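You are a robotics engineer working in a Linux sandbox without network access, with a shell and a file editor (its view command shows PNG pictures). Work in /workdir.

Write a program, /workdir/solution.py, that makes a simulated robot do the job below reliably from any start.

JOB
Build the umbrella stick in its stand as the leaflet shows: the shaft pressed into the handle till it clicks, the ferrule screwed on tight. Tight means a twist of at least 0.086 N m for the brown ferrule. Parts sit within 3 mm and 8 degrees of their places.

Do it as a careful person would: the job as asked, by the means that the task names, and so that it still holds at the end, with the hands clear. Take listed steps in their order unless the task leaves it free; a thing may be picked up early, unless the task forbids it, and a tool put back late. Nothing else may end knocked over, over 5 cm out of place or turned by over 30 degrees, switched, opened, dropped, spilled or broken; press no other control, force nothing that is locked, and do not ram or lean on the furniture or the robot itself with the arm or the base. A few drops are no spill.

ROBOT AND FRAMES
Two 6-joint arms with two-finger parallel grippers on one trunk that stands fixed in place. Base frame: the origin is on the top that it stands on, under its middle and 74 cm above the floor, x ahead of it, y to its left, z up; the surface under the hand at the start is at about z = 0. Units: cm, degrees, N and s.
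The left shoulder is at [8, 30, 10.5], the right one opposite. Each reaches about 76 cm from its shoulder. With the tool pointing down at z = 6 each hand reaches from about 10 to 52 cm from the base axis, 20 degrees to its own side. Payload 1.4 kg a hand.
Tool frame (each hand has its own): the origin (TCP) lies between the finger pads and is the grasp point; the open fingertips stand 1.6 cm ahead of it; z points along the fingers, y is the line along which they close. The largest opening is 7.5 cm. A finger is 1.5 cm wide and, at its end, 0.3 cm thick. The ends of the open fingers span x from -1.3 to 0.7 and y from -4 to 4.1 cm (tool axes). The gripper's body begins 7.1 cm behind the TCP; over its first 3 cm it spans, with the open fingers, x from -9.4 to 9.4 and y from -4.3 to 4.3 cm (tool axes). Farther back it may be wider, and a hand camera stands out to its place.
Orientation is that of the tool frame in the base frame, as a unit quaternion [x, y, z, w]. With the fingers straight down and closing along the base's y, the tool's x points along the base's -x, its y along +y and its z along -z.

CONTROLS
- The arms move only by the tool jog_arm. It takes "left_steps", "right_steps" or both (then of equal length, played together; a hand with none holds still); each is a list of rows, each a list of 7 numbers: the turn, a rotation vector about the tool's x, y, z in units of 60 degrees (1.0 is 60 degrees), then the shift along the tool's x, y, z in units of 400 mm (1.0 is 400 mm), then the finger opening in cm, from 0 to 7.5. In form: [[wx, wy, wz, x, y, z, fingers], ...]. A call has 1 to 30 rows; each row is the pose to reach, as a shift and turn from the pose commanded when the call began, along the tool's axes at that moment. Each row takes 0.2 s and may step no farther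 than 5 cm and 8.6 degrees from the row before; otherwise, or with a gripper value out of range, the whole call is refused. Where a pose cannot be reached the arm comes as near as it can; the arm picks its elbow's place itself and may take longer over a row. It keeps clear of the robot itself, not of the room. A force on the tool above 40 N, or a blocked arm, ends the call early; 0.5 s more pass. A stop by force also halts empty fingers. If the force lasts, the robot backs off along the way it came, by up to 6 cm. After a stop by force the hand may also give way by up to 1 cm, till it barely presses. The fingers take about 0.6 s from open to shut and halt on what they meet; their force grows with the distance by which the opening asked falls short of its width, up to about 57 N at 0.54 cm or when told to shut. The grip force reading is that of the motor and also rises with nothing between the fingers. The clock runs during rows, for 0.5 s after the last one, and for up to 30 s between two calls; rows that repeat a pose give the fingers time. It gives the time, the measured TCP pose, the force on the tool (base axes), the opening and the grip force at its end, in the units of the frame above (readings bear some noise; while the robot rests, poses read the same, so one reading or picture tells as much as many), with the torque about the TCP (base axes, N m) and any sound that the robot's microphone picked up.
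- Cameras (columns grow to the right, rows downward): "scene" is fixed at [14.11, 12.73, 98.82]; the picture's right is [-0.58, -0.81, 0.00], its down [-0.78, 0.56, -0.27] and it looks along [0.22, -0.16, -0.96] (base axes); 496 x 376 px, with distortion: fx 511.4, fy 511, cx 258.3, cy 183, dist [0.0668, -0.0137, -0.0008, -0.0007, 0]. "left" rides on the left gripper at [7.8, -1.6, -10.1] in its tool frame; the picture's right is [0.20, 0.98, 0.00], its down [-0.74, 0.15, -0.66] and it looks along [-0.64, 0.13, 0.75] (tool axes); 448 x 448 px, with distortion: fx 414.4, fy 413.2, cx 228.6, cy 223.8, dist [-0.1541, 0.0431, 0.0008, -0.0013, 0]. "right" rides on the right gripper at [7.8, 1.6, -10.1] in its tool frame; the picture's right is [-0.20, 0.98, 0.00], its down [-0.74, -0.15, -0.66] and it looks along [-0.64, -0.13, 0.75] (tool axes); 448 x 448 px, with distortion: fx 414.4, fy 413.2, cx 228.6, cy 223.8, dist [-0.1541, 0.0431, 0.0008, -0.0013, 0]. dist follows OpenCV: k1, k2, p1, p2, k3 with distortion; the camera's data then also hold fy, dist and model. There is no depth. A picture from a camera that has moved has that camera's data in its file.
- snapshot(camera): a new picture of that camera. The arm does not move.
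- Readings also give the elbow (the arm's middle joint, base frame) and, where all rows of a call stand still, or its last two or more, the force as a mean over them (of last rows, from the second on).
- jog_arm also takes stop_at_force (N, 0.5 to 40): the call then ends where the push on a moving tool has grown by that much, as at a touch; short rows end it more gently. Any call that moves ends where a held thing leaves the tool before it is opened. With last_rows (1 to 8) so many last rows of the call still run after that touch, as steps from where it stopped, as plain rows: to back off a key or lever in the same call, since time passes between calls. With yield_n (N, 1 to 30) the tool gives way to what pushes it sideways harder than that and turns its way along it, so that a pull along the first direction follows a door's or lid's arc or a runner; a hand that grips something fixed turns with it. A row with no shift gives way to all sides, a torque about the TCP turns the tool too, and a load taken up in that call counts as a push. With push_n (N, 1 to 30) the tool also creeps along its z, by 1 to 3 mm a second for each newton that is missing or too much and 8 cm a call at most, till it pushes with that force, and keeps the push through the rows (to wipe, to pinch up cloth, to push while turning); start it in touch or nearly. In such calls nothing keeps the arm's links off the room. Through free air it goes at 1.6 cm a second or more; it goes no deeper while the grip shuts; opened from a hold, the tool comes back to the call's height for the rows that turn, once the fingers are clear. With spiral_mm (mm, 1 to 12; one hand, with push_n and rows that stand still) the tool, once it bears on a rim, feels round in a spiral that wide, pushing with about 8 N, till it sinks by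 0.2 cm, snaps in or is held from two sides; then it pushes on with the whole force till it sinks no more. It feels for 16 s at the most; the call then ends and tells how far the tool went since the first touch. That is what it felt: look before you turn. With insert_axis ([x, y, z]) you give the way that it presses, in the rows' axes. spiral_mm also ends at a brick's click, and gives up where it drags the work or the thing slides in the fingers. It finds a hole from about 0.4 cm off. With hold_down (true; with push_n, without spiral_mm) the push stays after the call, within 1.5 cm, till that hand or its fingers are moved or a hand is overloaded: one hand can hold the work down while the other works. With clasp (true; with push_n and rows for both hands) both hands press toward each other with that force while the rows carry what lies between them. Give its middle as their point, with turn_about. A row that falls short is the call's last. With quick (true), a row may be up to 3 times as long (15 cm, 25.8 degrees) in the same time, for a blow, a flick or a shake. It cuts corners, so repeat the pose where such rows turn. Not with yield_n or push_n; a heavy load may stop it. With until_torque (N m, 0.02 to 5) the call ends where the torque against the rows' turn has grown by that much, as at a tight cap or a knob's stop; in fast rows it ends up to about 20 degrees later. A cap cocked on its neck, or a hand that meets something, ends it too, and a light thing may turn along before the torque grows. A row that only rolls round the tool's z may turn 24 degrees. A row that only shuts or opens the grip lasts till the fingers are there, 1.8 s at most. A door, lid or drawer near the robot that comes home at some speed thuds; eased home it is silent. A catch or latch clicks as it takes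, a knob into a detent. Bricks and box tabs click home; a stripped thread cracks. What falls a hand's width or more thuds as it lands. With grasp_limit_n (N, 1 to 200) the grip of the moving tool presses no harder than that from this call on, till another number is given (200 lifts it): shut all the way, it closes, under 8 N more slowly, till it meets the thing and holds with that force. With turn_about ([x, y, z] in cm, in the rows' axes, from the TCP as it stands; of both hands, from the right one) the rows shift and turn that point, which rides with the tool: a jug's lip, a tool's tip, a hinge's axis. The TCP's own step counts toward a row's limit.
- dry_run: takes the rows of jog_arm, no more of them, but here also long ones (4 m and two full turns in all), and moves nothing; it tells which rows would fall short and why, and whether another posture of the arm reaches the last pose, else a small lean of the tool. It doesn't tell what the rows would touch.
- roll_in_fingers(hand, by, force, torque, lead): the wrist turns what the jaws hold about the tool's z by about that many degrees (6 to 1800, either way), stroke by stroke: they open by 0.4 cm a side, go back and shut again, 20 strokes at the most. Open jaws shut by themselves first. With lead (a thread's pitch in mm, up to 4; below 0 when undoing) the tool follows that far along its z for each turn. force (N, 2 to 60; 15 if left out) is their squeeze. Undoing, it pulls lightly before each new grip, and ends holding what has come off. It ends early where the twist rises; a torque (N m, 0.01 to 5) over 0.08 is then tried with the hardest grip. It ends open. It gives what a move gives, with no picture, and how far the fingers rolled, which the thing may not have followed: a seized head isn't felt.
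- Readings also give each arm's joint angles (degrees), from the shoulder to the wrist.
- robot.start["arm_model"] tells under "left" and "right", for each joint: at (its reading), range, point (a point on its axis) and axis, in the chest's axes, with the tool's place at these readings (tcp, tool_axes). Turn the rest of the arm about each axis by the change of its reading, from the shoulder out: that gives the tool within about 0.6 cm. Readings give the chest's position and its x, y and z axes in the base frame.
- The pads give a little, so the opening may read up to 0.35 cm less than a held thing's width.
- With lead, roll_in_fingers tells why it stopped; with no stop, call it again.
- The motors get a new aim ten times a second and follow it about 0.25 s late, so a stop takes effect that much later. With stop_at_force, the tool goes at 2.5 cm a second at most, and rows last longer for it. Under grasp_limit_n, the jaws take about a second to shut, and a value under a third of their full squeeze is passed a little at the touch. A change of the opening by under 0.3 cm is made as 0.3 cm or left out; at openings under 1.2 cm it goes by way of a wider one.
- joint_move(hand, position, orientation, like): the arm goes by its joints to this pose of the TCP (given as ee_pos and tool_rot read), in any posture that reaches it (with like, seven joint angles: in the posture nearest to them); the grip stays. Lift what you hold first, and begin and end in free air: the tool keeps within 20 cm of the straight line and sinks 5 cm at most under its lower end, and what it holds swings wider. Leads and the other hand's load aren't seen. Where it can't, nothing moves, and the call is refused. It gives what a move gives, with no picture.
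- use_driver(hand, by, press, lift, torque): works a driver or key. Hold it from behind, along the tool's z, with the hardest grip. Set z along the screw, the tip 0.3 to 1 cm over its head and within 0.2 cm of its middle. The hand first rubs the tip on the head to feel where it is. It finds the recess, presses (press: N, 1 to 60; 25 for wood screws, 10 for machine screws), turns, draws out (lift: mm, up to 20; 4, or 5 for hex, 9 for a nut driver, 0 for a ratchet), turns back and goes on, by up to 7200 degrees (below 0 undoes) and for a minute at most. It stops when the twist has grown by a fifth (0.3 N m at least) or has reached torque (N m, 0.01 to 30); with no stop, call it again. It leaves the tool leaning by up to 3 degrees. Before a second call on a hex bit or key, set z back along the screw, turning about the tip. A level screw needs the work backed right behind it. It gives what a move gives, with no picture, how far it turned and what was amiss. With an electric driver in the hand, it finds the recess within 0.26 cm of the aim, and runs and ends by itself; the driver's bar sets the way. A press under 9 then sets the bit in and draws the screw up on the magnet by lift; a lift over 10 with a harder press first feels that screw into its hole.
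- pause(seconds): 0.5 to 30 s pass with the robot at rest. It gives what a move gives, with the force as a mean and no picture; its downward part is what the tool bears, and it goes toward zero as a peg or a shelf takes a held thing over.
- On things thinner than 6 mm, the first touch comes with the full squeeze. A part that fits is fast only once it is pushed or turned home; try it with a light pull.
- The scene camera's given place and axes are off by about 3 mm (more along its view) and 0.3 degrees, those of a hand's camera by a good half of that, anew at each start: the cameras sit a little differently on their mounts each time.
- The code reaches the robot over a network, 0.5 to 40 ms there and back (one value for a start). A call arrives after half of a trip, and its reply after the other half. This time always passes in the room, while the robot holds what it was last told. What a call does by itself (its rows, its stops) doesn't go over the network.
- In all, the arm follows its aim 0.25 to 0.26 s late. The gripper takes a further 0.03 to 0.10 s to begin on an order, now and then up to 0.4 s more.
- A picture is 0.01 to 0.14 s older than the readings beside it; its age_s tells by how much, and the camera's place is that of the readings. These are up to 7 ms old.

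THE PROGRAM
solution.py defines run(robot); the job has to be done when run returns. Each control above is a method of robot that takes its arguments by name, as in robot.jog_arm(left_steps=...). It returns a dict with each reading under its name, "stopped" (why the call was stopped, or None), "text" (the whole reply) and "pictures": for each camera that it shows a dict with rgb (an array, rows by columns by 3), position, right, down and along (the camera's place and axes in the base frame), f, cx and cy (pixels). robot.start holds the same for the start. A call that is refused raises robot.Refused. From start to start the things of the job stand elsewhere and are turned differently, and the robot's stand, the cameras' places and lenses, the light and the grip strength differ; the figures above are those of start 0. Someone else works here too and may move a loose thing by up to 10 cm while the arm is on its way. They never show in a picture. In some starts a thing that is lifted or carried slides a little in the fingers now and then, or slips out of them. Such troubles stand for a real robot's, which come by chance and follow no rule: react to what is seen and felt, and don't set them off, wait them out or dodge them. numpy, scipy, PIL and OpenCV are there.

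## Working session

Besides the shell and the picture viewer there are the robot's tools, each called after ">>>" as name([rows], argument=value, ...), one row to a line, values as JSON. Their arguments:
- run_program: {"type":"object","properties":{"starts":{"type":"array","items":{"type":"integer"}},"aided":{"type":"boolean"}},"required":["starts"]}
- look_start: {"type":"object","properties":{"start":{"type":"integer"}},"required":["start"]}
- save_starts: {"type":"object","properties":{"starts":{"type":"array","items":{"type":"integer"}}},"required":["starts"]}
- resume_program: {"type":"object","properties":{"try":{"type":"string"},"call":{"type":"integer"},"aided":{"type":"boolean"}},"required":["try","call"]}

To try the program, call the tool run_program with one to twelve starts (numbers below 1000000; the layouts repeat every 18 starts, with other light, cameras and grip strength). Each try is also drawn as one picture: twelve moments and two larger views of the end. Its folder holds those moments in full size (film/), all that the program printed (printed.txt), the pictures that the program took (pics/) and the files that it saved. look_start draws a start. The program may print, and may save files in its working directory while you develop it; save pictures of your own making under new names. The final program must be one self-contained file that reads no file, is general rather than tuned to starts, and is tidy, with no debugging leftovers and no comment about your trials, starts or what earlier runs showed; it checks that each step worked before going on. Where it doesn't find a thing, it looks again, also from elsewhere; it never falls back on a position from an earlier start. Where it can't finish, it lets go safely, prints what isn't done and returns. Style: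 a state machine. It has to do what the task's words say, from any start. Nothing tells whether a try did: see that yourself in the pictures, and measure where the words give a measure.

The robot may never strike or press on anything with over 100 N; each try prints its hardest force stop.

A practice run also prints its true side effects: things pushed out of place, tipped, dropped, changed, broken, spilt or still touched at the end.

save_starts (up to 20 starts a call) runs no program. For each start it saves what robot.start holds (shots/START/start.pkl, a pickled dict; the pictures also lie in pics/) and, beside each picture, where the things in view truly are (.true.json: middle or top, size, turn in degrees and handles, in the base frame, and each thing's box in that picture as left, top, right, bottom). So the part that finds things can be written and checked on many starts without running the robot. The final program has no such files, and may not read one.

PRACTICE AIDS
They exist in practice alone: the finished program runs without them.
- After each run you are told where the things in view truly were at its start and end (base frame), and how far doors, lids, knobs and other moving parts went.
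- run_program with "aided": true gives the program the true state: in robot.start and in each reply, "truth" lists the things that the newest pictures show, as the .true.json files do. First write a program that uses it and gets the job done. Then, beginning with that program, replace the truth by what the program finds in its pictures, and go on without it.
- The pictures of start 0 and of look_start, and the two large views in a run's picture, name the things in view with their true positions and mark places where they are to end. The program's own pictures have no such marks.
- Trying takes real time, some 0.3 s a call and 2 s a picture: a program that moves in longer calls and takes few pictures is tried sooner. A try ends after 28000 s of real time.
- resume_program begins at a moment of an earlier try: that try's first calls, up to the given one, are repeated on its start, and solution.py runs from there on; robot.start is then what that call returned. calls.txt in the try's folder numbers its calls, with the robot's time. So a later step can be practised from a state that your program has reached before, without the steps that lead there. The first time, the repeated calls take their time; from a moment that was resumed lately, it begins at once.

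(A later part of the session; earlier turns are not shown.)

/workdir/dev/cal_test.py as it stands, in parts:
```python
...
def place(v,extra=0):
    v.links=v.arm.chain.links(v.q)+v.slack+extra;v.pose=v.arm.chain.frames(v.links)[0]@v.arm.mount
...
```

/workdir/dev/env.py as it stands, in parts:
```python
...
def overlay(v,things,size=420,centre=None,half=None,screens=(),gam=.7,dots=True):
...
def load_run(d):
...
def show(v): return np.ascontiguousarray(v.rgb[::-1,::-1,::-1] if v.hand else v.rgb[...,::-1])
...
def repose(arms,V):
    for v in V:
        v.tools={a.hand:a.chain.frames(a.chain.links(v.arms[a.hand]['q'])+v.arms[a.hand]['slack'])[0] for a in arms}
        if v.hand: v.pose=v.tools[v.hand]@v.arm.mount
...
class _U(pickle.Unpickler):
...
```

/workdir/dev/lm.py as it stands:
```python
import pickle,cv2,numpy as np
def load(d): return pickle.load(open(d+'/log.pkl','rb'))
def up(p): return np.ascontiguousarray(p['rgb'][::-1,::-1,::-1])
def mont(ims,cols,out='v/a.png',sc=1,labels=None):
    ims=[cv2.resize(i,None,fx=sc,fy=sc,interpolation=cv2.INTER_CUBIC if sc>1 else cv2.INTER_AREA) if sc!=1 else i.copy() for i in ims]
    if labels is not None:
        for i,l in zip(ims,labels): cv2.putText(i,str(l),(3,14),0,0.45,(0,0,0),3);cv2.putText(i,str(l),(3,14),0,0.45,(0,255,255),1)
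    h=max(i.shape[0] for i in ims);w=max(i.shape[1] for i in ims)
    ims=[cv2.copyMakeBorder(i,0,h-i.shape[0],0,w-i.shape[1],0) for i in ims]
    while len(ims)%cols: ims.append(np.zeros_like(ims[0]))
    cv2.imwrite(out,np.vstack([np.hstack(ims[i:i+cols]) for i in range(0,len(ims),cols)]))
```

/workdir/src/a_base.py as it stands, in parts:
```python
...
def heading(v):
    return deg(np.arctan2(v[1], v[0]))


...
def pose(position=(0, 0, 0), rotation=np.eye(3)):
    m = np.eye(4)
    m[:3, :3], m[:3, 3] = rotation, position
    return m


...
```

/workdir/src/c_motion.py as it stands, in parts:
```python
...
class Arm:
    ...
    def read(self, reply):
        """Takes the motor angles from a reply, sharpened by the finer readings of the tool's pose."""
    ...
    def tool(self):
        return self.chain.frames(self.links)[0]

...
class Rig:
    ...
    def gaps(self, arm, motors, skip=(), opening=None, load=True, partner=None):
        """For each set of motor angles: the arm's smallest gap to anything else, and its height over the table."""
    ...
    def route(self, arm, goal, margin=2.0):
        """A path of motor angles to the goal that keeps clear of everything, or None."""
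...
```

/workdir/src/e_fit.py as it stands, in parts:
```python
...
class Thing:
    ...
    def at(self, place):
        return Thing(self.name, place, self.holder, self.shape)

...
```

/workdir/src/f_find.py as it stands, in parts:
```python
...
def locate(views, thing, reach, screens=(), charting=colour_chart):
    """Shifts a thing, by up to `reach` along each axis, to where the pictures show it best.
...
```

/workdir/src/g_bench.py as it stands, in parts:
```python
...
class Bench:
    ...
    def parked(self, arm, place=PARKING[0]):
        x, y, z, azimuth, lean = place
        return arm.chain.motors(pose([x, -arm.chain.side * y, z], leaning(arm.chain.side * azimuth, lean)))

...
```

>>> run_program(starts=[421,425,426,427,428,429,430,431,432,433,434,435], aided=true)

```text
start 421: the program ran to its end; ended at 124 s after 54 calls; force stops 0; side effects: none; picture: runs/038_start421/film.png
truly, at the start (base frame, cm): square blue handle middle [34.9, 15.6, 2.4], turned 165.0 degrees; yellow tip cup middle [22.7, -8.1, 1.8], turned -160.0 degrees; slim runner middle [49.2, -19.3, 2.2], turned -174.0 degrees; white stop sleeve middle [45.0, 3.2, 1.1], turned 115.0 degrees; top notch middle [29.9, 7.5, 0.8], turned 171.0 degrees; green felt washer middle [32.5, -7.0, 2.1], turned -78.0 degrees; red rosette middle [28.4, 26.7, 2.1], turned -106.0 degrees; silver top cap middle [21.0, -15.6, 2.3], turned -78.0 degrees; short shaft middle [40.9, 23.2, 9.7], turned -106.0 degrees; brown ferrule middle [40.9, -6.5, 1.9], turned 28.0 degrees; red upper shell middle [40.8, -31.0, 1.8], turned -90.0 degrees; teal upper shell middle [40.8, -25.5, 1.8], turned -90.0 degrees; yellow upper shell middle [40.8, -36.5, 1.8], turned -90.0 degrees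; shell board middle [35.0, -31.0, 0.5], turned -90.0 degrees; teal lower shell middle [29.6, -31.0, 1.7], turned -90.0 degrees; yellow lower shell middle [29.6, -25.5, 1.7], turned -90.0 degrees
truly, at the end (base frame, cm): square blue handle middle [34.9, 15.6, 2.4], turned 165.0 degrees; yellow tip cup middle [22.7, -8.1, 1.8], turned -160.0 degrees; buffer spring middle [20.9, 8.4, 1.3], turned 108.0 degrees; slim runner middle [49.2, -19.3, 2.2], turned -174.0 degrees; white stop sleeve middle [45.0, 3.2, 1.1], turned 115.0 degrees; top notch middle [29.9, 7.5, 0.8], turned 171.0 degrees; green felt washer middle [32.5, -7.0, 2.1], turned -78.0 degrees; red rosette middle [28.4, 26.7, 2.1], turned -106.0 degrees; silver top cap middle [21.0, -15.6, 2.3], turned -78.0 degrees; short shaft middle [40.9, 23.2, 9.7], turned -106.0 degrees; brown ferrule middle [40.9, -6.5, 1.9], turned 28.0 degrees; red lower shell middle [29.6, -36.5, 1.7], turned -90.0 degrees; teal lower shell middle [29.6, -31.0, 1.7], turned -90.0 degrees; yellow upper shell middle [40.8, -36.5, 1.8], turned -90.0 degrees; shell board middle [35.0, -31.0, 0.5], turned -90.0 degrees; yellow lower shell middle [29.6, -25.5, 1.7], turned -90.0 degrees
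Survey: the hands' cameras do not agree with the picture from above.
Survey: there is no free way for the arm.
Survey: there is no free way for the arm.
Survey: there is no free way for the arm.
Survey: there is no free way for the arm.
Survey: there is no free way for the arm.
Survey: there is no free way for the arm.
Survey: there is no free way for the arm.
Survey: there is no free way for the arm.
Survey: there is no free way for the arm.
Survey: there is no free way for the arm.
Survey: there is no free way for the arm.
Clearing the hands: there is no free way for the arm.
Not done: the handle is not on the stick; the shaft is not on the stick; the cup is not on the stick; the spring is not on the stick; the runner is not on the stick; the sleeve is not on the stick; the notch is not on the stick; the washer is not on the stick; the rosette is not on the stick; the cap is not on the stick; the ferrule is not on the stick.

start 425: the program ran to its end; ended at 1229 s after 767 calls; force stops 0; side effects: none; picture: runs/038_start425/film.png
truly, at the start (base frame, cm): square blue handle middle [15.2, 24.4, 2.8], turned 146.0 degrees; yellow tip cup middle [17.9, 6.7, 0.9], turned 61.0 degrees; buffer spring middle [27.9, 14.7, 2.2], turned 17.0 degrees; slim runner middle [29.6, -3.7, 3.0], turned 5.0 degrees; white stop sleeve middle [43.3, -9.5, 1.1], turned -71.0 degrees; top notch middle [32.2, 7.2, 0.7], turned -130.0 degrees; green felt washer middle [34.5, -15.9, 2.1], turned -100.0 degrees; red rosette middle [23.7, 20.5, 2.1], turned -87.0 degrees; silver top cap middle [20.6, -19.7, 2.3], turned -100.0 degrees; short shaft middle [36.7, 21.1, 9.7], turned -87.0 degrees; brown ferrule middle [40.4, -4.5, 1.9], turned 33.0 degrees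; teal upper shell middle [35.8, -30.5, 1.8], turned -90.0 degrees; red upper shell middle [35.8, -36.0, 1.8], turned -90.0 degrees; yellow upper shell middle [35.8, -41.5, 1.8], turned -90.0 degrees; shell board middle [30.0, -36.0, 0.5], turned -90.0 degrees; peg board middle [30.3, 17.8, 2.0], turned -87.0 degrees
truly, at the end (base frame, cm): square blue handle middle [30.0, -0.5, 3.6], turned -180.0 degrees; yellow tip cup middle [30.1, -0.6, 7.3], turned 38.0 degrees; slim runner middle [30.0, -0.6, 11.5], turned -21.0 degrees; white stop sleeve middle [30.0, -0.6, 14.8], turned -47.0 degrees; red rosette middle [30.0, -0.6, 19.0], turned -124.0 degrees; silver top cap middle [30.0, -0.5, 19.6], turned -96.0 degrees; brown ferrule middle [30.1, -0.5, 21.9], turned 8.0 degrees; red lower shell middle [24.6, -41.5, 1.7], turned -90.0 degrees; teal lower shell middle [24.6, -36.0, 1.7], turned -90.0 degrees; yellow upper shell middle [35.8, -41.5, 1.8], turned -90.0 degrees; shell board middle [30.0, -36.0, 0.5], turned -90.0 degrees; yellow lower shell middle [24.6, -30.5, 1.7], turned -90.0 degrees; red upper shell middle [35.8, -36.0, 1.8], turned -90.0 degrees; teal upper shell middle [35.8, -30.5, 1.8], turned -90.0 degrees; peg board middle [27.5, -17.8, 1.1], turned -100.0 degrees; peg board middle [30.2, 17.8, 2.0], turned -87.0 degrees
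Ferrule: twist 0.14 N m.
The umbrella stick is built.

start 426: the program ran to its end; ended at 1299 s after 782 calls; force stops 0; side effects: none; picture: runs/038_start426/film.png
truly, at the start (base frame, cm): square blue handle middle [42.0, 9.2, 2.8], turned -2.0 degrees; yellow tip cup middle [44.1, 3.2, 0.9], turned -12.0 degrees; buffer spring middle [19.2, 17.6, 1.3], turned 178.0 degrees; slim runner middle [24.9, -4.2, 2.2], turned 119.0 degrees; top notch middle [25.4, 18.6, 0.7], turned 66.0 degrees; green felt washer middle [45.9, -9.1, 2.1], turned -91.0 degrees; red rosette middle [33.4, 22.6, 2.1], turned -85.0 degrees; silver top cap middle [32.9, -15.0, 2.3], turned -91.0 degrees; short shaft middle [46.4, 23.8, 9.7], turned -85.0 degrees; brown ferrule middle [50.0, -0.9, 1.9], turned -106.0 degrees; red upper shell middle [40.8, -31.0, 1.8], turned -90.0 degrees; teal upper shell middle [40.8, -25.5, 1.8], turned -90.0 degrees; yellow upper shell middle [40.8, -36.5, 1.8], turned -90.0 degrees; peg board middle [40.2, 20.3, 2.0], turned -85.0 degrees; shell board middle [35.0, -31.0, 0.5], turned -90.0 degrees; teal lower shell middle [29.6, -31.0, 1.7], turned -90.0 degrees
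truly, at the end (base frame, cm): square blue handle middle [35.0, 4.5, 3.6], turned -1.0 degrees; yellow tip cup middle [35.0, 4.4, 7.3], turned 4.0 degrees; buffer spring middle [35.1, 4.5, 8.0], turned 150.0 degrees; slim runner middle [35.0, 4.5, 11.5], turned 141.0 degrees; white stop sleeve middle [35.0, 4.5, 14.8], turned -166.0 degrees; red rosette middle [35.1, 4.5, 19.0], turned -104.0 degrees; silver top cap middle [35.1, 4.5, 19.6], turned -81.0 degrees; short shaft middle [35.0, 4.5, 12.6], turned -116.0 degrees; brown ferrule middle [35.0, 4.5, 21.9], turned -107.0 degrees; teal lower shell middle [29.6, -31.0, 1.7], turned -90.0 degrees; yellow upper shell middle [40.8, -36.5, 1.8], turned -90.0 degrees; shell board middle [35.0, -31.0, 0.5], turned -90.0 degrees; yellow lower shell middle [29.6, -25.5, 1.7], turned -90.0 degrees; red upper shell middle [40.8, -31.0, 1.8], turned -90.0 degrees; teal upper shell middle [40.8, -25.5, 1.8], turned -90.0 degrees; peg board middle [40.2, 20.3, 2.0], turned -84.0 degrees
Ferrule: twist 0.17 N m.
The umbrella stick is built.

start 427: the program ran to its end; ended at 1331 s after 791 calls; force stops 0; side effects: none; picture: runs/038_start427/film.png
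truly, at the start (base frame, cm): square blue handle middle [29.4, 27.5, 2.8], turned 146.0 degrees; yellow tip cup middle [32.2, 4.1, 1.7], turned -14.0 degrees; buffer spring middle [39.8, -0.5, 1.3], turned 72.0 degrees; slim runner middle [23.6, -5.7, 1.0], turned 107.0 degrees; white stop sleeve middle [43.1, -25.0, 1.1], turned -176.0 degrees; top notch middle [38.1, 24.1, 0.7], turned -65.0 degrees; green felt washer middle [38.3, -12.6, 2.1], turned -87.0 degrees; red rosette middle [23.5, 17.5, 2.1], turned -90.0 degrees; silver top cap middle [25.6, -19.2, 2.3], turned -87.0 degrees; short shaft middle [36.5, 17.5, 9.7], turned -90.0 degrees; brown ferrule middle [36.8, -4.4, 1.9], turned -179.0 degrees; teal upper shell middle [35.8, -30.5, 1.8], turned -90.0 degrees; red upper shell middle [35.8, -36.0, 1.8], turned -90.0 degrees; yellow upper shell middle [35.8, -41.5, 1.8], turned -90.0 degrees; shell board middle [30.0, -36.0, 0.5], turned -90.0 degrees; yellow lower shell middle [24.6, -30.5, 1.7], turned -90.0 degrees
truly, at the end (base frame, cm): square blue handle middle [30.0, -0.5, 3.6], turned 89.0 degrees; yellow tip cup middle [30.0, -0.6, 7.3], turned 22.0 degrees; slim runner middle [30.0, -0.6, 11.5], turned -140.0 degrees; red rosette middle [30.0, -0.5, 19.0], turned -128.0 degrees; silver top cap middle [30.1, -0.5, 19.6], turned -90.0 degrees; brown ferrule middle [30.0, -0.5, 21.9], turned 155.0 degrees; red lower shell middle [24.6, -41.5, 1.7], turned -90.0 degrees; teal lower shell middle [24.6, -36.0, 1.7], turned -90.0 degrees; yellow upper shell middle [35.8, -41.5, 1.8], turned -90.0 degrees; shell board middle [30.0, -36.0, 0.5], turned -90.0 degrees; yellow lower shell middle [24.6, -30.5, 1.7], turned -90.0 degrees; red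 upper shell middle [35.8, -36.0, 1.8], turned -90.0 degrees; teal upper shell middle [35.8, -30.5, 1.8], turned -90.0 degrees; peg board middle [31.9, -15.9, 1.1], turned -87.0 degrees; peg board middle [29.9, 14.5, 2.0], turned -90.0 degrees; handle leaflet middle [58.4, -57.5, 13.3], turned -90.0 degrees
Ferrule: twist 0.12 N m.
The umbrella stick is built.

start 428: the program ran to its end; ended at 1234 s after 719 calls; force stops 0; side effects: none; picture: runs/038_start428/film.png
truly, at the start (base frame, cm): square blue handle middle [43.9, 2.5, 2.8], turned -35.0 degrees; yellow tip cup middle [13.8, -15.1, 0.9], turned -89.0 degrees; buffer spring middle [46.0, 8.6, 1.3], turned -69.0 degrees; slim runner middle [18.1, 2.6, 2.2], turned -33.0 degrees; white stop sleeve middle [41.8, -3.0, 1.1], turned 133.0 degrees; top notch middle [30.3, 9.7, 1.0], turned -3.0 degrees; green felt washer middle [43.4, -10.9, 2.1], turned -95.0 degrees; red rosette middle [26.1, 25.5, 2.1], turned -74.0 degrees; silver top cap middle [29.9, -15.8, 2.3], turned -95.0 degrees; short shaft middle [38.6, 29.0, 9.7], turned -74.0 degrees; brown ferrule middle [15.0, -7.4, 1.9], turned -61.0 degrees; red upper shell middle [40.8, -31.0, 1.8], turned -90.0 degrees; teal upper shell middle [40.8, -25.5, 1.8], turned -90.0 degrees; yellow upper shell middle [40.8, -36.5, 1.8], turned -90.0 degrees; shell board middle [35.0, -31.0, 0.5], turned -90.0 degrees; peg board middle [33.1, 24.4, 2.0], turned -74.0 degrees
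truly, at the end (base frame, cm): square blue handle middle [35.0, 4.5, 3.6], turned 1.0 degrees; yellow tip cup middle [35.0, 4.5, 7.3], turned -46.0 degrees; buffer spring middle [35.1, 4.5, 8.0], turned -74.0 degrees; slim runner middle [35.0, 4.4, 11.5], turned -55.0 degrees; white stop sleeve middle [35.0, 4.5, 14.8], turned 137.0 degrees; top notch middle [35.0, 4.5, 18.0], turned -88.0 degrees; green felt washer middle [35.0, 4.4, 18.8], turned -93.0 degrees; red rosette middle [35.0, 4.5, 19.0], turned -114.0 degrees; silver top cap middle [35.0, 4.5, 19.6], turned -89.0 degrees; short shaft middle [35.0, 4.5, 12.6], turned -111.0 degrees; brown ferrule middle [35.0, 4.5, 21.9], turned -57.0 degrees; red lower shell middle [29.6, -36.5, 1.7], turned -90.0 degrees; teal lower shell middle [29.6, -31.0, 1.7], turned -90.0 degrees; yellow upper shell middle [40.8, -36.5, 1.8], turned -90.0 degrees; shell board middle [35.0, -31.0, 0.5], turned -90.0 degrees; yellow lower shell middle [29.6, -25.5, 1.7], turned -90.0 degrees
Ferrule: twist 0.10 N m.
The umbrella stick is built.

start 429: the program ran to its end; ended at 1315 s after 799 calls; force stops 0; side effects: none; picture: runs/038_start429/film.png
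truly, at the start (base frame, cm): square blue handle middle [32.3, 29.9, 2.8], turned 37.0 degrees; yellow tip cup middle [43.0, -10.0, 0.9], turned 54.0 degrees; slim runner middle [36.4, 3.9, 2.2], turned 152.0 degrees; white stop sleeve middle [44.2, -1.4, 1.1], turned 20.0 degrees; top notch middle [38.7, -1.7, 0.7], turned -159.0 degrees; green felt washer middle [33.0, -12.4, 2.1], turned -94.0 degrees; red rosette middle [24.1, 18.6, 2.1], turned -92.0 degrees; silver top cap middle [19.7, -17.5, 2.3], turned -94.0 degrees; short shaft middle [37.0, 18.0, 9.7], turned -92.0 degrees; brown ferrule middle [43.2, -15.6, 1.9], turned 76.0 degrees; teal upper shell middle [35.8, -30.5, 1.8], turned -90.0 degrees; red upper shell middle [35.8, -36.0, 1.8], turned -90.0 degrees; yellow upper shell middle [35.8, -41.5, 1.8], turned -90.0 degrees; shell board middle [30.0, -36.0, 0.5], turned -90.0 degrees; yellow lower shell middle [24.6, -30.5, 1.7], turned -90.0 degrees; peg board middle [30.4, 15.3, 2.0], turned -92.0 degrees
truly, at the end (base frame, cm): square blue handle middle [30.0, -0.5, 3.6], turned -90.0 degrees; yellow tip cup middle [30.0, -0.5, 7.3], turned 98.0 degrees; slim runner middle [30.0, -0.5, 11.5], turned 138.0 degrees; red rosette middle [30.0, -0.5, 19.0], turned -130.0 degrees; silver top cap middle [30.0, -0.5, 19.6], turned -90.0 degrees; brown ferrule middle [30.0, -0.5, 21.9], turned 73.0 degrees; red lower shell middle [24.6, -41.5, 1.7], turned -90.0 degrees; teal lower shell middle [24.6, -36.0, 1.7], turned -90.0 degrees; yellow upper shell middle [35.8, -41.5, 1.8], turned -90.0 degrees; shell board middle [30.0, -36.0, 0.5], turned -90.0 degrees; yellow lower shell middle [24.6, -30.5, 1.7], turned -90.0 degrees; red upper shell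 middle [35.8, -36.0, 1.8], turned -90.0 degrees; teal upper shell middle [35.8, -30.5, 1.8], turned -90.0 degrees; peg board middle [30.3, 15.3, 2.0], turned -92.0 degrees; peg board middle [26.4, -15.0, 1.1], turned -94.0 degrees; white tray middle [54.5, 53.5, 1.5], turned -90.0 degrees
Notch: it is not where it was seen.
Ferrule: twist 0.13 N m.
The umbrella stick is built.

start 430: the program ran to its end; ended at 1225 s after 756 calls; force stops 0; side effects: none; picture: runs/038_start430/film.png
truly, at the start (base frame, cm): square blue handle middle [29.4, 29.9, 2.8], turned 49.0 degrees; yellow tip cup middle [11.0, -13.9, 0.9], turned -68.0 degrees; buffer spring middle [41.7, -3.7, 1.3], turned 90.0 degrees; slim runner middle [28.7, -3.8, 3.0], turned 31.0 degrees; white stop sleeve middle [16.6, -22.3, 1.1], turned 37.0 degrees; top notch middle [20.6, 25.6, 0.7], turned 163.0 degrees; green felt washer middle [35.9, -10.9, 2.1], turned -88.0 degrees; red rosette middle [17.5, 13.9, 2.1], turned -81.0 degrees; silver top cap middle [23.1, -17.3, 2.3], turned -88.0 degrees; short shaft middle [30.3, 15.9, 9.7], turned -81.0 degrees; brown ferrule middle [32.7, -24.0, 1.9], turned 178.0 degrees; teal upper shell middle [35.8, -30.5, 1.8], turned -90.0 degrees; red upper shell middle [35.8, -36.0, 1.8], turned -90.0 degrees; yellow upper shell middle [35.8, -41.5, 1.8], turned -90.0 degrees; shell board middle [30.0, -36.0, 0.5], turned -90.0 degrees; yellow lower shell middle [24.6, -30.5, 1.7], turned -90.0 degrees
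truly, at the end (base frame, cm): square blue handle middle [30.0, -0.5, 3.6], turned 0.0 degrees; yellow tip cup middle [30.0, -0.6, 7.3], turned -34.0 degrees; slim runner middle [30.0, -0.6, 11.5], turned 7.0 degrees; white stop sleeve middle [30.0, -0.6, 14.8], turned 68.0 degrees; top notch middle [30.0, -0.5, 18.0], turned 137.0 degrees; green felt washer middle [30.0, -0.5, 18.8], turned -82.0 degrees; red rosette middle [30.0, -0.5, 19.0], turned -115.0 degrees; silver top cap middle [30.0, -0.5, 19.6], turned -82.0 degrees; short shaft middle [30.0, -0.5, 12.6], turned -88.0 degrees; brown ferrule middle [30.0, -0.5, 21.9], turned 159.0 degrees; red lower shell middle [24.6, -41.5, 1.7], turned -90.0 degrees; teal lower shell middle [24.6, -36.0, 1.7], turned -90.0 degrees; yellow upper shell middle [35.8, -41.5, 1.8], turned -90.0 degrees; shell board middle [30.0, -36.0, 0.5], turned -90.0 degrees; yellow lower shell middle [24.6, -30.5, 1.7], turned -90.0 degrees; red upper shell middle [35.8, -36.0, 1.8], turned -90.0 degrees
Ferrule: twist 0.14 N m.
The umbrella stick is built.

start 431: the program ran to its end; ended at 1328 s after 786 calls; force stops 0; side effects: none; picture: runs/038_start431/film.png
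truly, at the start (base frame, cm): square blue handle middle [36.2, 19.3, 3.7], turned 145.0 degrees; yellow tip cup middle [13.7, 2.8, 0.9], turned 21.0 degrees; buffer spring middle [40.0, 3.5, 1.3], turned 92.0 degrees; slim runner middle [16.4, -15.2, 2.2], turned 137.0 degrees; white stop sleeve middle [15.3, -5.1, 1.1], turned -13.0 degrees; top notch middle [26.0, 8.2, 1.5], turned -129.0 degrees; green felt washer middle [37.0, -5.0, 2.1], turned -81.0 degrees; red rosette middle [28.2, 27.2, 2.1], turned -105.0 degrees; silver top cap middle [25.0, -12.9, 2.3], turned -81.0 degrees; short shaft middle [40.8, 23.9, 9.7], turned -105.0 degrees; brown ferrule middle [40.9, 11.3, 1.9], turned 162.0 degrees; red upper shell middle [35.8, -31.0, 1.8], turned -90.0 degrees; teal upper shell middle [35.8, -25.5, 1.8], turned -90.0 degrees; yellow upper shell middle [35.8, -36.5, 1.8], turned -90.0 degrees; peg board middle [33.7, 22.6, 2.0], turned -105.0 degrees; shell board middle [30.0, -31.0, 0.5], turned -90.0 degrees
truly, at the end (base frame, cm): square blue handle middle [30.0, 4.5, 3.6], turned 179.0 degrees; yellow tip cup middle [30.0, 4.5, 7.3], turned -8.0 degrees; slim runner middle [30.0, 4.6, 11.5], turned 172.0 degrees; red rosette middle [30.0, 4.5, 19.0], turned -137.0 degrees; silver top cap middle [30.0, 4.5, 19.6], turned -72.0 degrees; brown ferrule middle [30.0, 4.5, 21.9], turned 122.0 degrees; red lower shell middle [24.6, -36.5, 1.7], turned -90.0 degrees; teal lower shell middle [24.6, -31.0, 1.7], turned -90.0 degrees; yellow upper shell middle [35.8, -36.5, 1.8], turned -90.0 degrees; shell board middle [30.0, -31.0, 0.5], turned -90.0 degrees; red upper shell middle [35.8, -31.0, 1.8], turned -90.0 degrees; yellow lower shell middle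 [24.6, -25.5, 1.7], turned -90.0 degrees; teal upper shell middle [35.8, -25.5, 1.8], turned -90.0 degrees; peg board middle [33.6, 22.5, 2.0], turned -106.0 degrees; button board middle [30.0, -74.0, 1.0], turned -90.0 degrees; handle leaflet middle [58.4, -52.5, 13.3], turned -90.0 degrees
Ferrule: twist 0.14 N m.
The umbrella stick is built.

start 432: the program ran to its end; ended at 1211 s after 727 calls; force stops 0; side effects: none; picture: runs/038_start432/film.png
truly, at the start (base frame, cm): square blue handle middle [47.9, 10.1, 2.8], turned -24.0 degrees; yellow tip cup middle [28.5, 8.6, 0.9], turned -40.0 degrees; buffer spring middle [49.4, 28.4, 1.3], turned -7.0 degrees; slim runner middle [18.6, 1.3, 2.2], turned -62.0 degrees; white stop sleeve middle [11.2, -12.3, 1.1], turned -56.0 degrees; top notch middle [37.5, 19.2, 1.6], turned 34.0 degrees; green felt washer middle [45.3, -7.0, 2.1], turned -83.0 degrees; red rosette middle [26.0, 23.5, 2.1], turned -92.0 degrees; silver top cap middle [33.2, -14.6, 2.3], turned -83.0 degrees; short shaft middle [39.0, 23.0, 9.7], turned -92.0 degrees; brown ferrule middle [42.9, 7.5, 1.9], turned 154.0 degrees; red upper shell middle [40.8, -31.0, 1.8], turned -90.0 degrees; teal upper shell middle [40.8, -25.5, 1.8], turned -90.0 degrees; yellow upper shell middle [40.8, -36.5, 1.8], turned -90.0 degrees; shell board middle [35.0, -31.0, 0.5], turned -90.0 degrees; teal lower shell middle [29.6, -31.0, 1.7], turned -90.0 degrees
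truly, at the end (base frame, cm): square blue handle middle [35.0, 4.5, 3.6], turned -2.0 degrees; yellow tip cup middle [35.0, 4.5, 7.3], turned -41.0 degrees; slim runner middle [35.0, 4.4, 11.5], turned -78.0 degrees; white stop sleeve middle [35.0, 4.4, 14.8], turned -15.0 degrees; top notch middle [35.0, 4.4, 18.0], turned 80.0 degrees; green felt washer middle [35.0, 4.5, 18.8], turned -88.0 degrees; red rosette middle [35.0, 4.5, 19.0], turned -126.0 degrees; silver top cap middle [35.0, 4.5, 19.6], turned -77.0 degrees; short shaft middle [35.0, 4.5, 12.6], turned -112.0 degrees; brown ferrule middle [35.0, 4.5, 21.9], turned 127.0 degrees; red lower shell middle [29.6, -36.5, 1.7], turned -90.0 degrees; teal lower shell middle [29.6, -31.0, 1.7], turned -90.0 degrees; yellow lower shell middle [29.6, -25.5, 1.7], turned -90.0 degrees; shell board middle [35.0, -31.0, 0.5], turned -90.0 degrees; yellow upper shell middle [40.8, -36.5, 1.8], turned -90.0 degrees; red upper shell middle [40.8, -31.0, 1.8], turned -90.0 degrees
Ferrule: twist 0.18 N m.
The umbrella stick is built.

start 433: the program ran to its end; ended at 1196 s after 765 calls; force stops 0; side effects: none; picture: runs/038_start433/film.png
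truly, at the start (base frame, cm): square blue handle middle [46.9, -0.4, 2.8], turned 97.0 degrees; yellow tip cup middle [49.1, 9.6, 0.9], turned -48.0 degrees; buffer spring middle [43.8, 7.6, 1.3], turned 91.0 degrees; slim runner middle [47.4, -8.3, 2.2], turned 112.0 degrees; white stop sleeve middle [25.6, -3.3, 1.1], turned 94.0 degrees; top notch middle [25.1, 1.6, 0.7], turned 119.0 degrees; green felt washer middle [37.4, -11.1, 2.1], turned -96.0 degrees; red rosette middle [22.2, 23.8, 2.1], turned -84.0 degrees; silver top cap middle [23.9, -15.7, 2.3], turned -96.0 degrees; short shaft middle [35.1, 25.2, 9.7], turned -84.0 degrees; brown ferrule middle [46.1, -14.0, 1.9], turned -28.0 degrees; red upper shell middle [40.8, -31.0, 1.8], turned -90.0 degrees; teal upper shell middle [40.8, -25.5, 1.8], turned -90.0 degrees; yellow upper shell middle [40.8, -36.5, 1.8], turned -90.0 degrees; shell board middle [35.0, -31.0, 0.5], turned -90.0 degrees; teal lower shell middle [29.6, -31.0, 1.7], turned -90.0 degrees
truly, at the end (base frame, cm): square blue handle middle [35.0, 4.5, 3.6], turned -179.0 degrees; yellow tip cup middle [35.0, 4.5, 7.3], turned -62.0 degrees; slim runner middle [35.0, 4.6, 11.5], turned 133.0 degrees; red rosette middle [35.0, 4.5, 19.0], turned -119.0 degrees; silver top cap middle [35.0, 4.5, 19.6], turned -86.0 degrees; brown ferrule middle [35.0, 4.5, 21.9], turned -27.0 degrees; red lower shell middle [29.6, -36.5, 1.7], turned -90.0 degrees; teal lower shell middle [29.6, -31.0, 1.7], turned -90.0 degrees; yellow upper shell middle [40.8, -36.5, 1.8], turned -90.0 degrees; shell board middle [35.0, -31.0, 0.5], turned -90.0 degrees; yellow lower shell middle [29.6, -25.5, 1.7], turned -90.0 degrees; red upper shell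 middle [40.8, -31.0, 1.8], turned -90.0 degrees; peg board middle [29.1, 21.5, 2.0], turned -84.0 degrees; teal upper shell middle [40.8, -25.5, 1.8], turned -90.0 degrees; peg board middle [30.6, -13.4, 1.1], turned -96.0 degrees; button board middle [35.0, -74.0, 1.0], turned -90.0 degrees
Ferrule: twist 0.17 N m.
The umbrella stick is built.

start 434: the program ran to its end; ended at 1183 s after 717 calls; force stops 0; side effects: none; picture: runs/038_start434/film.png
truly, at the start (base frame, cm): square blue handle middle [43.3, 13.5, 2.8], turned -150.0 degrees; yellow tip cup middle [46.5, 2.2, 0.9], turned 35.0 degrees; buffer spring middle [45.9, 8.2, 1.3], turned 180.0 degrees; slim runner middle [22.1, -11.7, 2.2], turned 56.0 degrees; white stop sleeve middle [50.0, -20.1, 1.1], turned 60.0 degrees; top notch middle [20.3, 15.9, 1.6], turned 35.0 degrees; green felt washer middle [41.5, -7.5, 2.1], turned -90.0 degrees; red rosette middle [20.9, 22.2, 2.1], turned -96.0 degrees; silver top cap middle [28.5, -13.5, 2.3], turned -90.0 degrees; short shaft middle [33.9, 20.9, 9.7], turned -96.0 degrees; brown ferrule middle [21.9, 4.5, 1.9], turned -13.0 degrees; red upper shell middle [40.8, -31.0, 1.8], turned -90.0 degrees; teal upper shell middle [40.8, -25.5, 1.8], turned -90.0 degrees; yellow upper shell middle [40.8, -36.5, 1.8], turned -90.0 degrees; shell board middle [35.0, -31.0, 0.5], turned -90.0 degrees; teal lower shell middle [29.6, -31.0, 1.7], turned -90.0 degrees
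truly, at the end (base frame, cm): square blue handle middle [35.0, 4.5, 3.6], turned -91.0 degrees; yellow tip cup middle [35.0, 4.4, 7.3], turned 30.0 degrees; slim runner middle [35.0, 4.4, 11.5], turned 79.0 degrees; red rosette middle [35.0, 4.5, 19.0], turned -143.0 degrees; silver top cap middle [35.0, 4.5, 19.6], turned -82.0 degrees; brown ferrule middle [35.0, 4.5, 21.9], turned -64.0 degrees; red lower shell middle [29.6, -36.5, 1.7], turned -90.0 degrees; teal lower shell middle [29.6, -31.0, 1.7], turned -90.0 degrees; yellow upper shell middle [40.8, -36.5, 1.8], turned -90.0 degrees; shell board middle [35.0, -31.0, 0.5], turned -90.0 degrees; yellow lower shell middle [29.6, -25.5, 1.7], turned -90.0 degrees; red upper shell middle [40.8, -31.0, 1.8], turned -90.0 degrees; teal upper shell middle [40.8, -25.5, 1.8], turned -90.0 degrees; peg board middle [27.0, 18.5, 2.0], turned -96.0 degrees; button board middle [35.0, -74.0, 1.0], turned -90.0 degrees; peg board middle [35.0, -10.5, 1.1], turned -90.0 degrees
Ferrule: twist 0.15 N m.
The umbrella stick is built.

start 435: the program ran to its end; ended at 1304 s after 798 calls; force stops 0; side effects: none; picture: runs/038_start435/film.png
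truly, at the start (base frame, cm): square blue handle middle [44.7, 22.8, 2.8], turned -80.0 degrees; yellow tip cup middle [22.8, -11.6, 1.8], turned 158.0 degrees; buffer spring middle [29.5, 23.6, 1.3], turned 160.0 degrees; slim runner middle [16.5, 4.9, 2.2], turned -10.0 degrees; white stop sleeve middle [45.0, 0.2, 1.1], turned 134.0 degrees; top notch middle [31.3, 29.2, 0.7], turned -32.0 degrees; green felt washer middle [31.7, -11.6, 2.1], turned -81.0 degrees; red rosette middle [23.3, 15.5, 2.1], turned -91.0 degrees; silver top cap middle [19.8, -19.6, 2.3], turned -81.0 degrees; short shaft middle [36.3, 15.3, 9.7], turned -91.0 degrees; brown ferrule middle [42.9, 8.7, 1.9], turned 47.0 degrees; teal upper shell middle [35.8, -30.5, 1.8], turned -90.0 degrees; red upper shell middle [35.8, -36.0, 1.8], turned -90.0 degrees; yellow upper shell middle [35.8, -41.5, 1.8], turned -90.0 degrees; shell board middle [30.0, -36.0, 0.5], turned -90.0 degrees; yellow lower shell middle [24.6, -30.5, 1.7], turned -90.0 degrees
truly, at the end (base frame, cm): square blue handle middle [30.0, -0.5, 3.6], turned 180.0 degrees; yellow tip cup middle [30.0, -0.5, 7.3], turned 172.0 degrees; buffer spring middle [30.0, -0.5, 8.0], turned 139.0 degrees; slim runner middle [29.9, -0.5, 11.5], turned -27.0 degrees; white stop sleeve middle [30.0, -0.5, 14.8], turned 145.0 degrees; top notch middle [30.0, -0.5, 18.0], turned -90.0 degrees; green felt washer middle [30.0, -0.5, 18.8], turned -86.0 degrees; red rosette middle [30.0, -0.5, 19.0], turned -127.0 degrees; silver top cap middle [30.0, -0.5, 19.6], turned -74.0 degrees; short shaft middle [30.0, -0.5, 12.6], turned -86.0 degrees; brown ferrule middle [30.0, -0.5, 21.9], turned -11.0 degrees; red lower shell middle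 [24.6, -41.5, 1.7], turned -90.0 degrees; teal lower shell middle [24.6, -36.0, 1.7], turned -90.0 degrees; yellow upper shell middle [35.8, -41.5, 1.8], turned -90.0 degrees; shell board middle [30.0, -36.0, 0.5], turned -90.0 degrees; red upper shell middle [35.8, -36.0, 1.8], turned -90.0 degrees
Sleeve: it is not where it was seen.
Ferrule: twist 0.14 N m.
The umbrella stick is built.
```

```bash
cd /workdir; head -24 runs/038_start421/log.txt | cut -c1-330; grep -h "twists" runs/038_start428/log.txt; cat > /tmp/m.py <<'E'
exec(open('/workdir/dev/env.py').read())
s,V,X=load_run('038_start421')
mont([cv2.resize(show(v),(280,280)) for v in V],7,labels=[f'{v.index} {v.hand}' for v in V])
E
python /tmp/m.py
```

```text
[0 0s] == WAKE None
[8 16s] fixture stand 0.92 [34.5   4.25  0.  ] 0 2
[8 16s] fixture board 1 0.9 [ 26.31 -11.52   0.  ] 12 2
[8 16s] fixture board 2 0.78 [33.71 21.93  0.  ] 162 2
[8 16s] == SURVEY None
[53 109s] calibrated 22 4888 [array([ 1.83,  0.31, -0.53, -4.46, -1.53,  0.55]), array([-2.25,  0.98, -0.77,  2.67,  1.76,  2.17])] [-1.78 -1.53  0.  ] [array([35.41,  3.11]), array([ 26.47, -12.09]), array([34.44, 20.04])]
[53 109s] TROUBLE the hands' cameras do not agree with the picture from above 
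[53 109s] == RECOVER None
[53 109s] TROUBLE there is no free way for the arm 
[53 109s] == RECOVER None
[53 109s] TROUBLE there is no free way for the arm 
[53 109s] == RECOVER None
[53 109s] TROUBLE there is no free way for the arm 
[53 109s] == RECOVER None
[53 109s] TROUBLE there is no free way for the arm 
[53 109s] == RECOVER None
[53 109s] TROUBLE there is no free way for the arm 
[53 109s] == RECOVER None
[53 109s] TROUBLE there is no free way for the arm 
[53 109s] == RECOVER None
[53 109s] TROUBLE there is no free way for the arm 
[53 109s] == RECOVER None
[53 109s] TROUBLE there is no free way for the arm 
[53 109s] == RECOVER None
[708 1217s] twists [ 0.    0.01 -0.03 -0.02  0.11  0.12  0.1   0.1 ]
```

View /workdir/v/a.png

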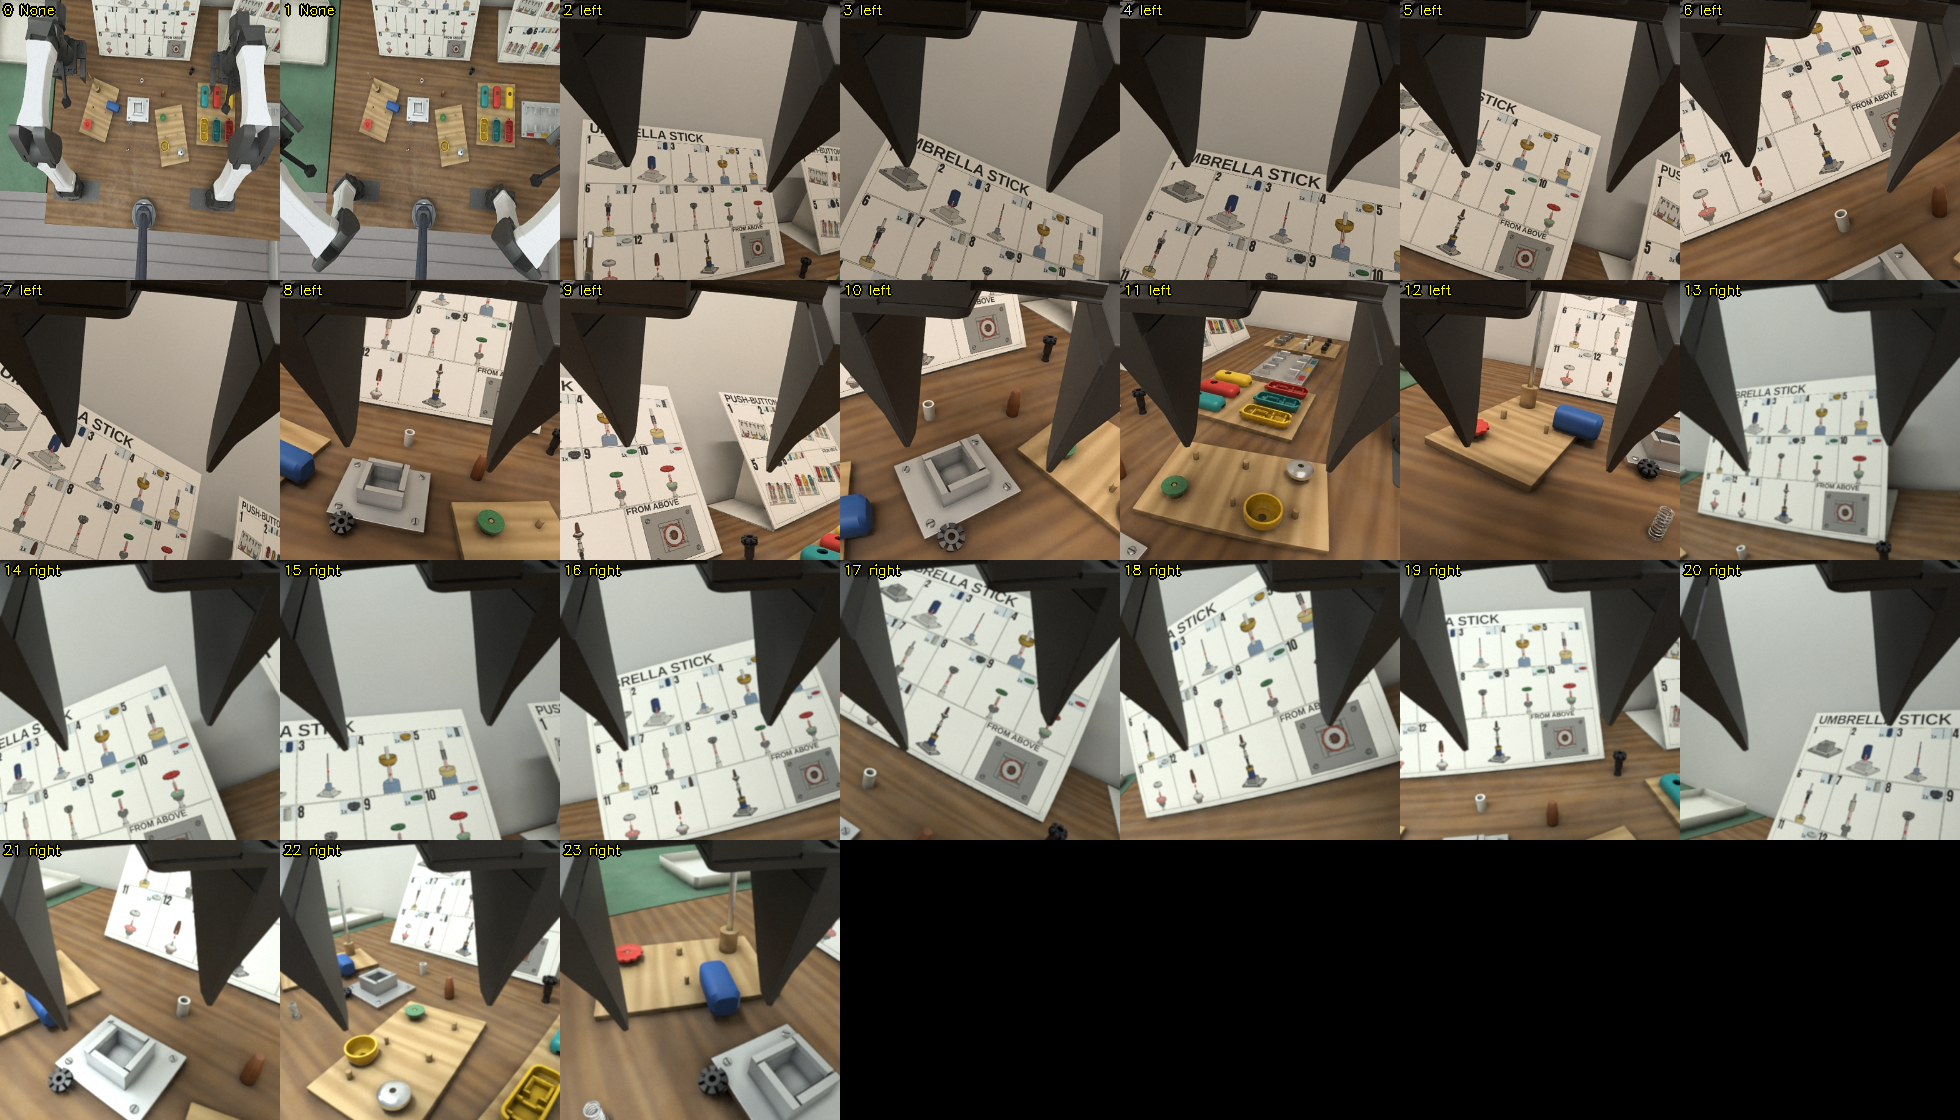

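```bash
cd /workdir && ls runs/038_start421/*.pkl; sed -n 80,140p dev/env.py | cut -c1-220; sed -n 1,40p dev/cal_test.py | cut -c1-220
```

```text
runs/038_start421/ck_0008_SURVEY_None.pkl
runs/038_start421/ck_0053_FINISH_None.pkl
runs/038_start421/ck_0053_RECOVER_None.pkl
runs/038_start421/views.pkl
    for t in fx: fit(V[:1],{t:[1,1,1e-3,1e-3,1e-3,5]})
    ch=level_arms(arms,C,fx);repose(arms,V)
    return s,V,T,arms,fx,ch,carry(ch,spots)
def trued(d):
    """run with views aligned to truth by the parts"""
    s,V,T=load_run(d);T=T.get('T',T);arms,C=recal(s,V);fn=f'/tmp/{d}.pairs'
    if not os.path.exists(fn): pickle.dump(match_views(C),open(fn,'wb'))
    adjust_arms(arms,C,pickle.load(open(fn,'rb')));repose(arms,V)
    for h in (None,'left','right'):
        t=table_tint([v for v in V if v.hand==h][:9])
        for v in V:
            if v.hand==h: v.tint=t*[1,1,h is None]
    P=[];Q=[]
    for n in('handle','cup','washer','rosette','cap','sleeve','ferrule'):
        t=true_thing(T,n);p0=t.place[:3,3].copy();U=[v for v in V if v.hand and norm(v.eye-p0)<38]
        sc,U=locate(U,t,(1.3,1.3,1.3))
        if len(U)>2 and sc>.4: fit(U,{t:[1,1,1,.01,.01,5]});P.append(t.place[:3,3]);Q.append(p0)
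    M=procr(np.array(P),np.array(Q))
    for a in arms: a.chain.base,a.chain.footing=carry(M,a.chain.base),M[:3,:3]
    repose(arms,V);return s,V,T,arms,M
def top(v,c,z,half,ppc,yaw=0,stepg=1):
    X,Y=np.meshgrid(np.arange(half,-half,-1/ppc),np.arange(half,-half,-1/ppc),indexing='ij');P=np.stack([X,Y,0*X+z],-1)@spin(2,yaw).T+[c[0],c[1],0];px=v.project(P).astype(np.float32)
    im=cv2.remap(v.rgb[...,::-1].copy(),px[...,0],px[...,1],cv2.INTER_CUBIC)
    for x in np.arange(-int(half),half,stepg):
        for y in np.arange(-int(half),half,stepg): cv2.circle(im,(int((half-y)*ppc),int((half-x)*ppc)),2 if x==y==0 else 1,(0,0,255),-1)
    return im
def load_survey(d):
    s,V,X=load_run(d)
    for i,(p,t,tint) in X.get('poses',{}).items(): V[i].pose,V[i].tools,V[i].tint=p,t,tint
    class R: start=s
    rig=Rig(R);b=Bench(rig);rig.wall=X.get('wall')
    for k,(n,p) in X.get('things',{}).items(): b.note(k,Thing(n,p))
    b.views=[v for v in V if v.hand];b.scenes=[v for v in V if not v.hand]
    for v in b.scenes:
        for a in rig.arms: a.q=v.arms[a.hand]['q']
        v.balls=[b.covering(a,a.q) for a in rig.arms]
    return b,V,X

def resurvey(d):
    """offline: calibration and finding on the stored pictures"""
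    s,V,X=load_run(d)
    class R: start=s
    rig=Rig(R);b=Bench(rig);A={a.hand:a for a in rig.arms};b.scenes=[v for v in V if not v.hand and v.tag=='']
    for v in b.scenes:
        v.pose=v.given
        for a in rig.arms: a.q=v.arms[a.hand]['q']
        v.balls=[b.covering(a,a.q) for a in rig.arms]
    H=[v for v in V if v.hand and v.tag in('cal','look')]
    for v in H: v.arm=A[v.hand]
    b.find_fixtures();b.views=[v for v in H if v.tag=='cal'];b.park=lambda *a:None;b.vantage=lambda *a,**k:(0,None);b.look=lambda *a,**k:False
    G['calibration_tour']=lambda *a:[];b.calibrate();later=[v for v in H if v.tag!='cal'];repose(rig.arms,later)
    for v in later: v.tint=rig.tints[v.hand]
    b.views+=later;return b,V,X
def report(b,T):
    N=[n for n in NAMES if n in b.things and NAMES[n] in T];P=np.array([T[NAMES[n]]['centre'] for n in N]);Q=np.array([middle_of(b.things[n]) for n in N]);g=norm(P-Q,axis=1)<3.5
    M=procr(Q[g],P[g]);print('RESULT frame',turn_of(M[:3,:3]),*['%s %s %d/%d'%(n[:4],(10*(carry(M,q)-p)).round().astype(int),angle_between(b.things[n].place[:3,2],UP),T[NAMES[n]]['tilt']) for n,p,q in zip(N,P,Q)],'MISSIN
class _U(pickle.Unpickler):
    def find_class(s,m,n): return G[n] if n in G and m.split('.')[0] not in('numpy','collections','builtins','copyreg') else super().find_class(m,n)
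def load_job(d,pat='PICK_handle'):
    """job at a checkpoint, with the survey's pictures posed as the run had them"""
    s,V,X=load_run(d);f=sorted(glob.glob(glob.glob(f'/workdir/runs/{d}*')[0]+f'/ck_*{pat}*'))[0];job=_U(open(f,'rb')).load()[0];rig,b=job.rig,job.bench;A={a.hand:a for a in rig.arms}
exec(open('src/a_base.py').read())
import sys;sys.path.insert(0,'dev')
from lm import *
np.set_printoptions(precision=2,suppress=True,linewidth=170)
class A: pass
def mk(st,L):
    arms={}
    for h in('right','left'):
        a=A();a.hand=h;a.chain=Chain(h,st);arms[h]=a
        M=[inverse(a.chain.frames(l['q'])[0])@View(l['pic']).pose for l in L if l['h']==h]
        a.mount=pose(np.mean([m[:3,3] for m in M],0),Rotation.from_matrix([m[:3,:3] for m in M]).mean().as_matrix())
    V=[]
    for l in L:
        v=View(l['pic']);v.arm=arms[l['h']];v.q=l['q'];v.slack=-PLAY*np.tanh((l['qc']-l['q'])/.2);v.l=l;V.append(v)
    return arms,V
def place(v,extra=0):
    v.links=v.arm.chain.links(v.q)+v.slack+extra;v.pose=v.arm.chain.frames(v.links)[0]@v.arm.mount
def matches(V):
    sift=cv2.SIFT_create(900,contrastThreshold=0.02,enable_precise_upscale=True);F=[]
    fm={h:cv2.dilate((np.median([v.rgb.max(2) for v in V if v.arm.hand==h],0)<75).astype(np.uint8),np.ones((15,15))) for h in('right','left')}
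    for v in V:
        k,d=sift.detectAndCompute(cv2.cvtColor(v.rgb,cv2.COLOR_RGB2GRAY),1-fm[v.arm.hand]);F.append((v.rays([a.pt for a in k]),d))
    out=[]
    for i,j in itertools.combinations(range(len(V)),2):
        m=[(a.queryIdx,a.trainIdx) for a,b in cv2.BFMatcher().knnMatch(F[i][1],F[j][1],k=2) if a.distance<.7*b.distance]
        if len(m)<15: continue
        m=np.array(m);a,b=F[i][0][m[:,0]],F[j][0][m[:,1]]
        ok=cv2.findEssentialMat(a[:,:2]/a[:,2:],b[:,:2]/b[:,2:],np.eye(3),cv2.RANSAC,.999,1/414)[1][:,0]>0
        if ok.sum()>=12: out.append((i,j,a[ok],b[ok]))
    return out
def calib(arms,V,M,ms=.17):
    H=list(arms.values());n=24+6*len(V);x=np.zeros(n);m0=[a.mount.copy() for a in H]
    sig=np.r_[np.tile([4]*6+[ms]*3+[.17]*3,2),np.tile(PLAY*.5+.01,len(V))]
    for it in range(16):
        for k,a in enumerate(H):
            y=x[12*k:];a.chain.offset=y[:6].copy();a.mount=moved(m0[k],y[6:9],turn(y[9:12]))
        T=np.zeros((len(V),6,n))
        for i,v in enumerate(V):
            place(v,x[24+6*i:30+6*i]);k=12*H.index(v.arm);R=v.pose[:3,:3]@v.arm.mount[:3,:3].T
            T[i,:,k:k+6]=T[i,:,24+6*i:30+6*i]=v.arm.chain.twists(v.links,v.eye);T[i,:3,k+6:k+9]=T[i,3:,k+9:k+12]=R
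```

```bash
cd /workdir && cat > /tmp/m.py <<'E'
exec(open('/workdir/dev/env.py').read())
job=_U(open('/workdir/runs/038_start421/ck_0053_RECOVER_None.pkl','rb')).load()[0];rig,b=job.rig,job.bench
for a in rig.arms:
    print(a.hand,a.q,a.tool[:3,3],'parked',b.parked(a))
    print(' gaps',rig.gaps(a,[a.q,b.parked(a)]))
    for k in rig.obstacles: print('  without',k,rig.gaps(a,[a.q],skip=[k])[0])
    t=time.time();print(' route',rig.route(a,b.parked(a)),time.time()-t)
print({k:np.round(v,1).tolist() for k,v in rig.obstacles.items() if k=='shaft'})
s,V,X=load_run('038_start421');A={a.hand:a for a in rig.arms};H=[v for v in V if v.hand]
for v in H: v.arm=A[v.hand];v.tint=rig.tints[v.hand]
repose(rig.arms,H);F=list(b.things.values())
for f in F:
    print(f.name,f.place[:3,3],heading(f.place[:3,0]),locate(H,f.at(f.place),(0.2,)*3,charting=edge_chart)[0],[(v.index,round(float(locate([v],f.at(f.place),(0.05,)*3,charting=edge_chart)[0]),2)) for v in locate(H,f.at(f.place),(0.2,)*3,charting=edge_chart)[1]])
ims=[overlay(V[i],F,420,V[i].eye+20*V[i].pose[:3,2],224) for i in (6,8,10,11,12,19,21,22,23)]
mont(ims,4)
E
OMP_NUM_THREADS=1 python /tmp/m.py 2>&1 | cut -c1-260
```

```text
left [-41.29 -21.67  91.1   79.87  90.08   0.42] [23.66 45.27 25.74] parked None
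Traceback (most recent call last):
  File "/tmp/m.py", line 5, in <module>
    print(' gaps',rig.gaps(a,[a.q,b.parked(a)]))
                  ~~~~~~~~^^^^^^^^^^^^^^^^^^^^^
  File "/workdir/src/c_motion.py", line 295, in gaps
    motors = np.atleast_2d(motors)
ValueError: setting an array element with a sequence. The requested array has an inhomogeneous shape after 1 dimensions. The detected shape was (2,) + inhomogeneous part.
```

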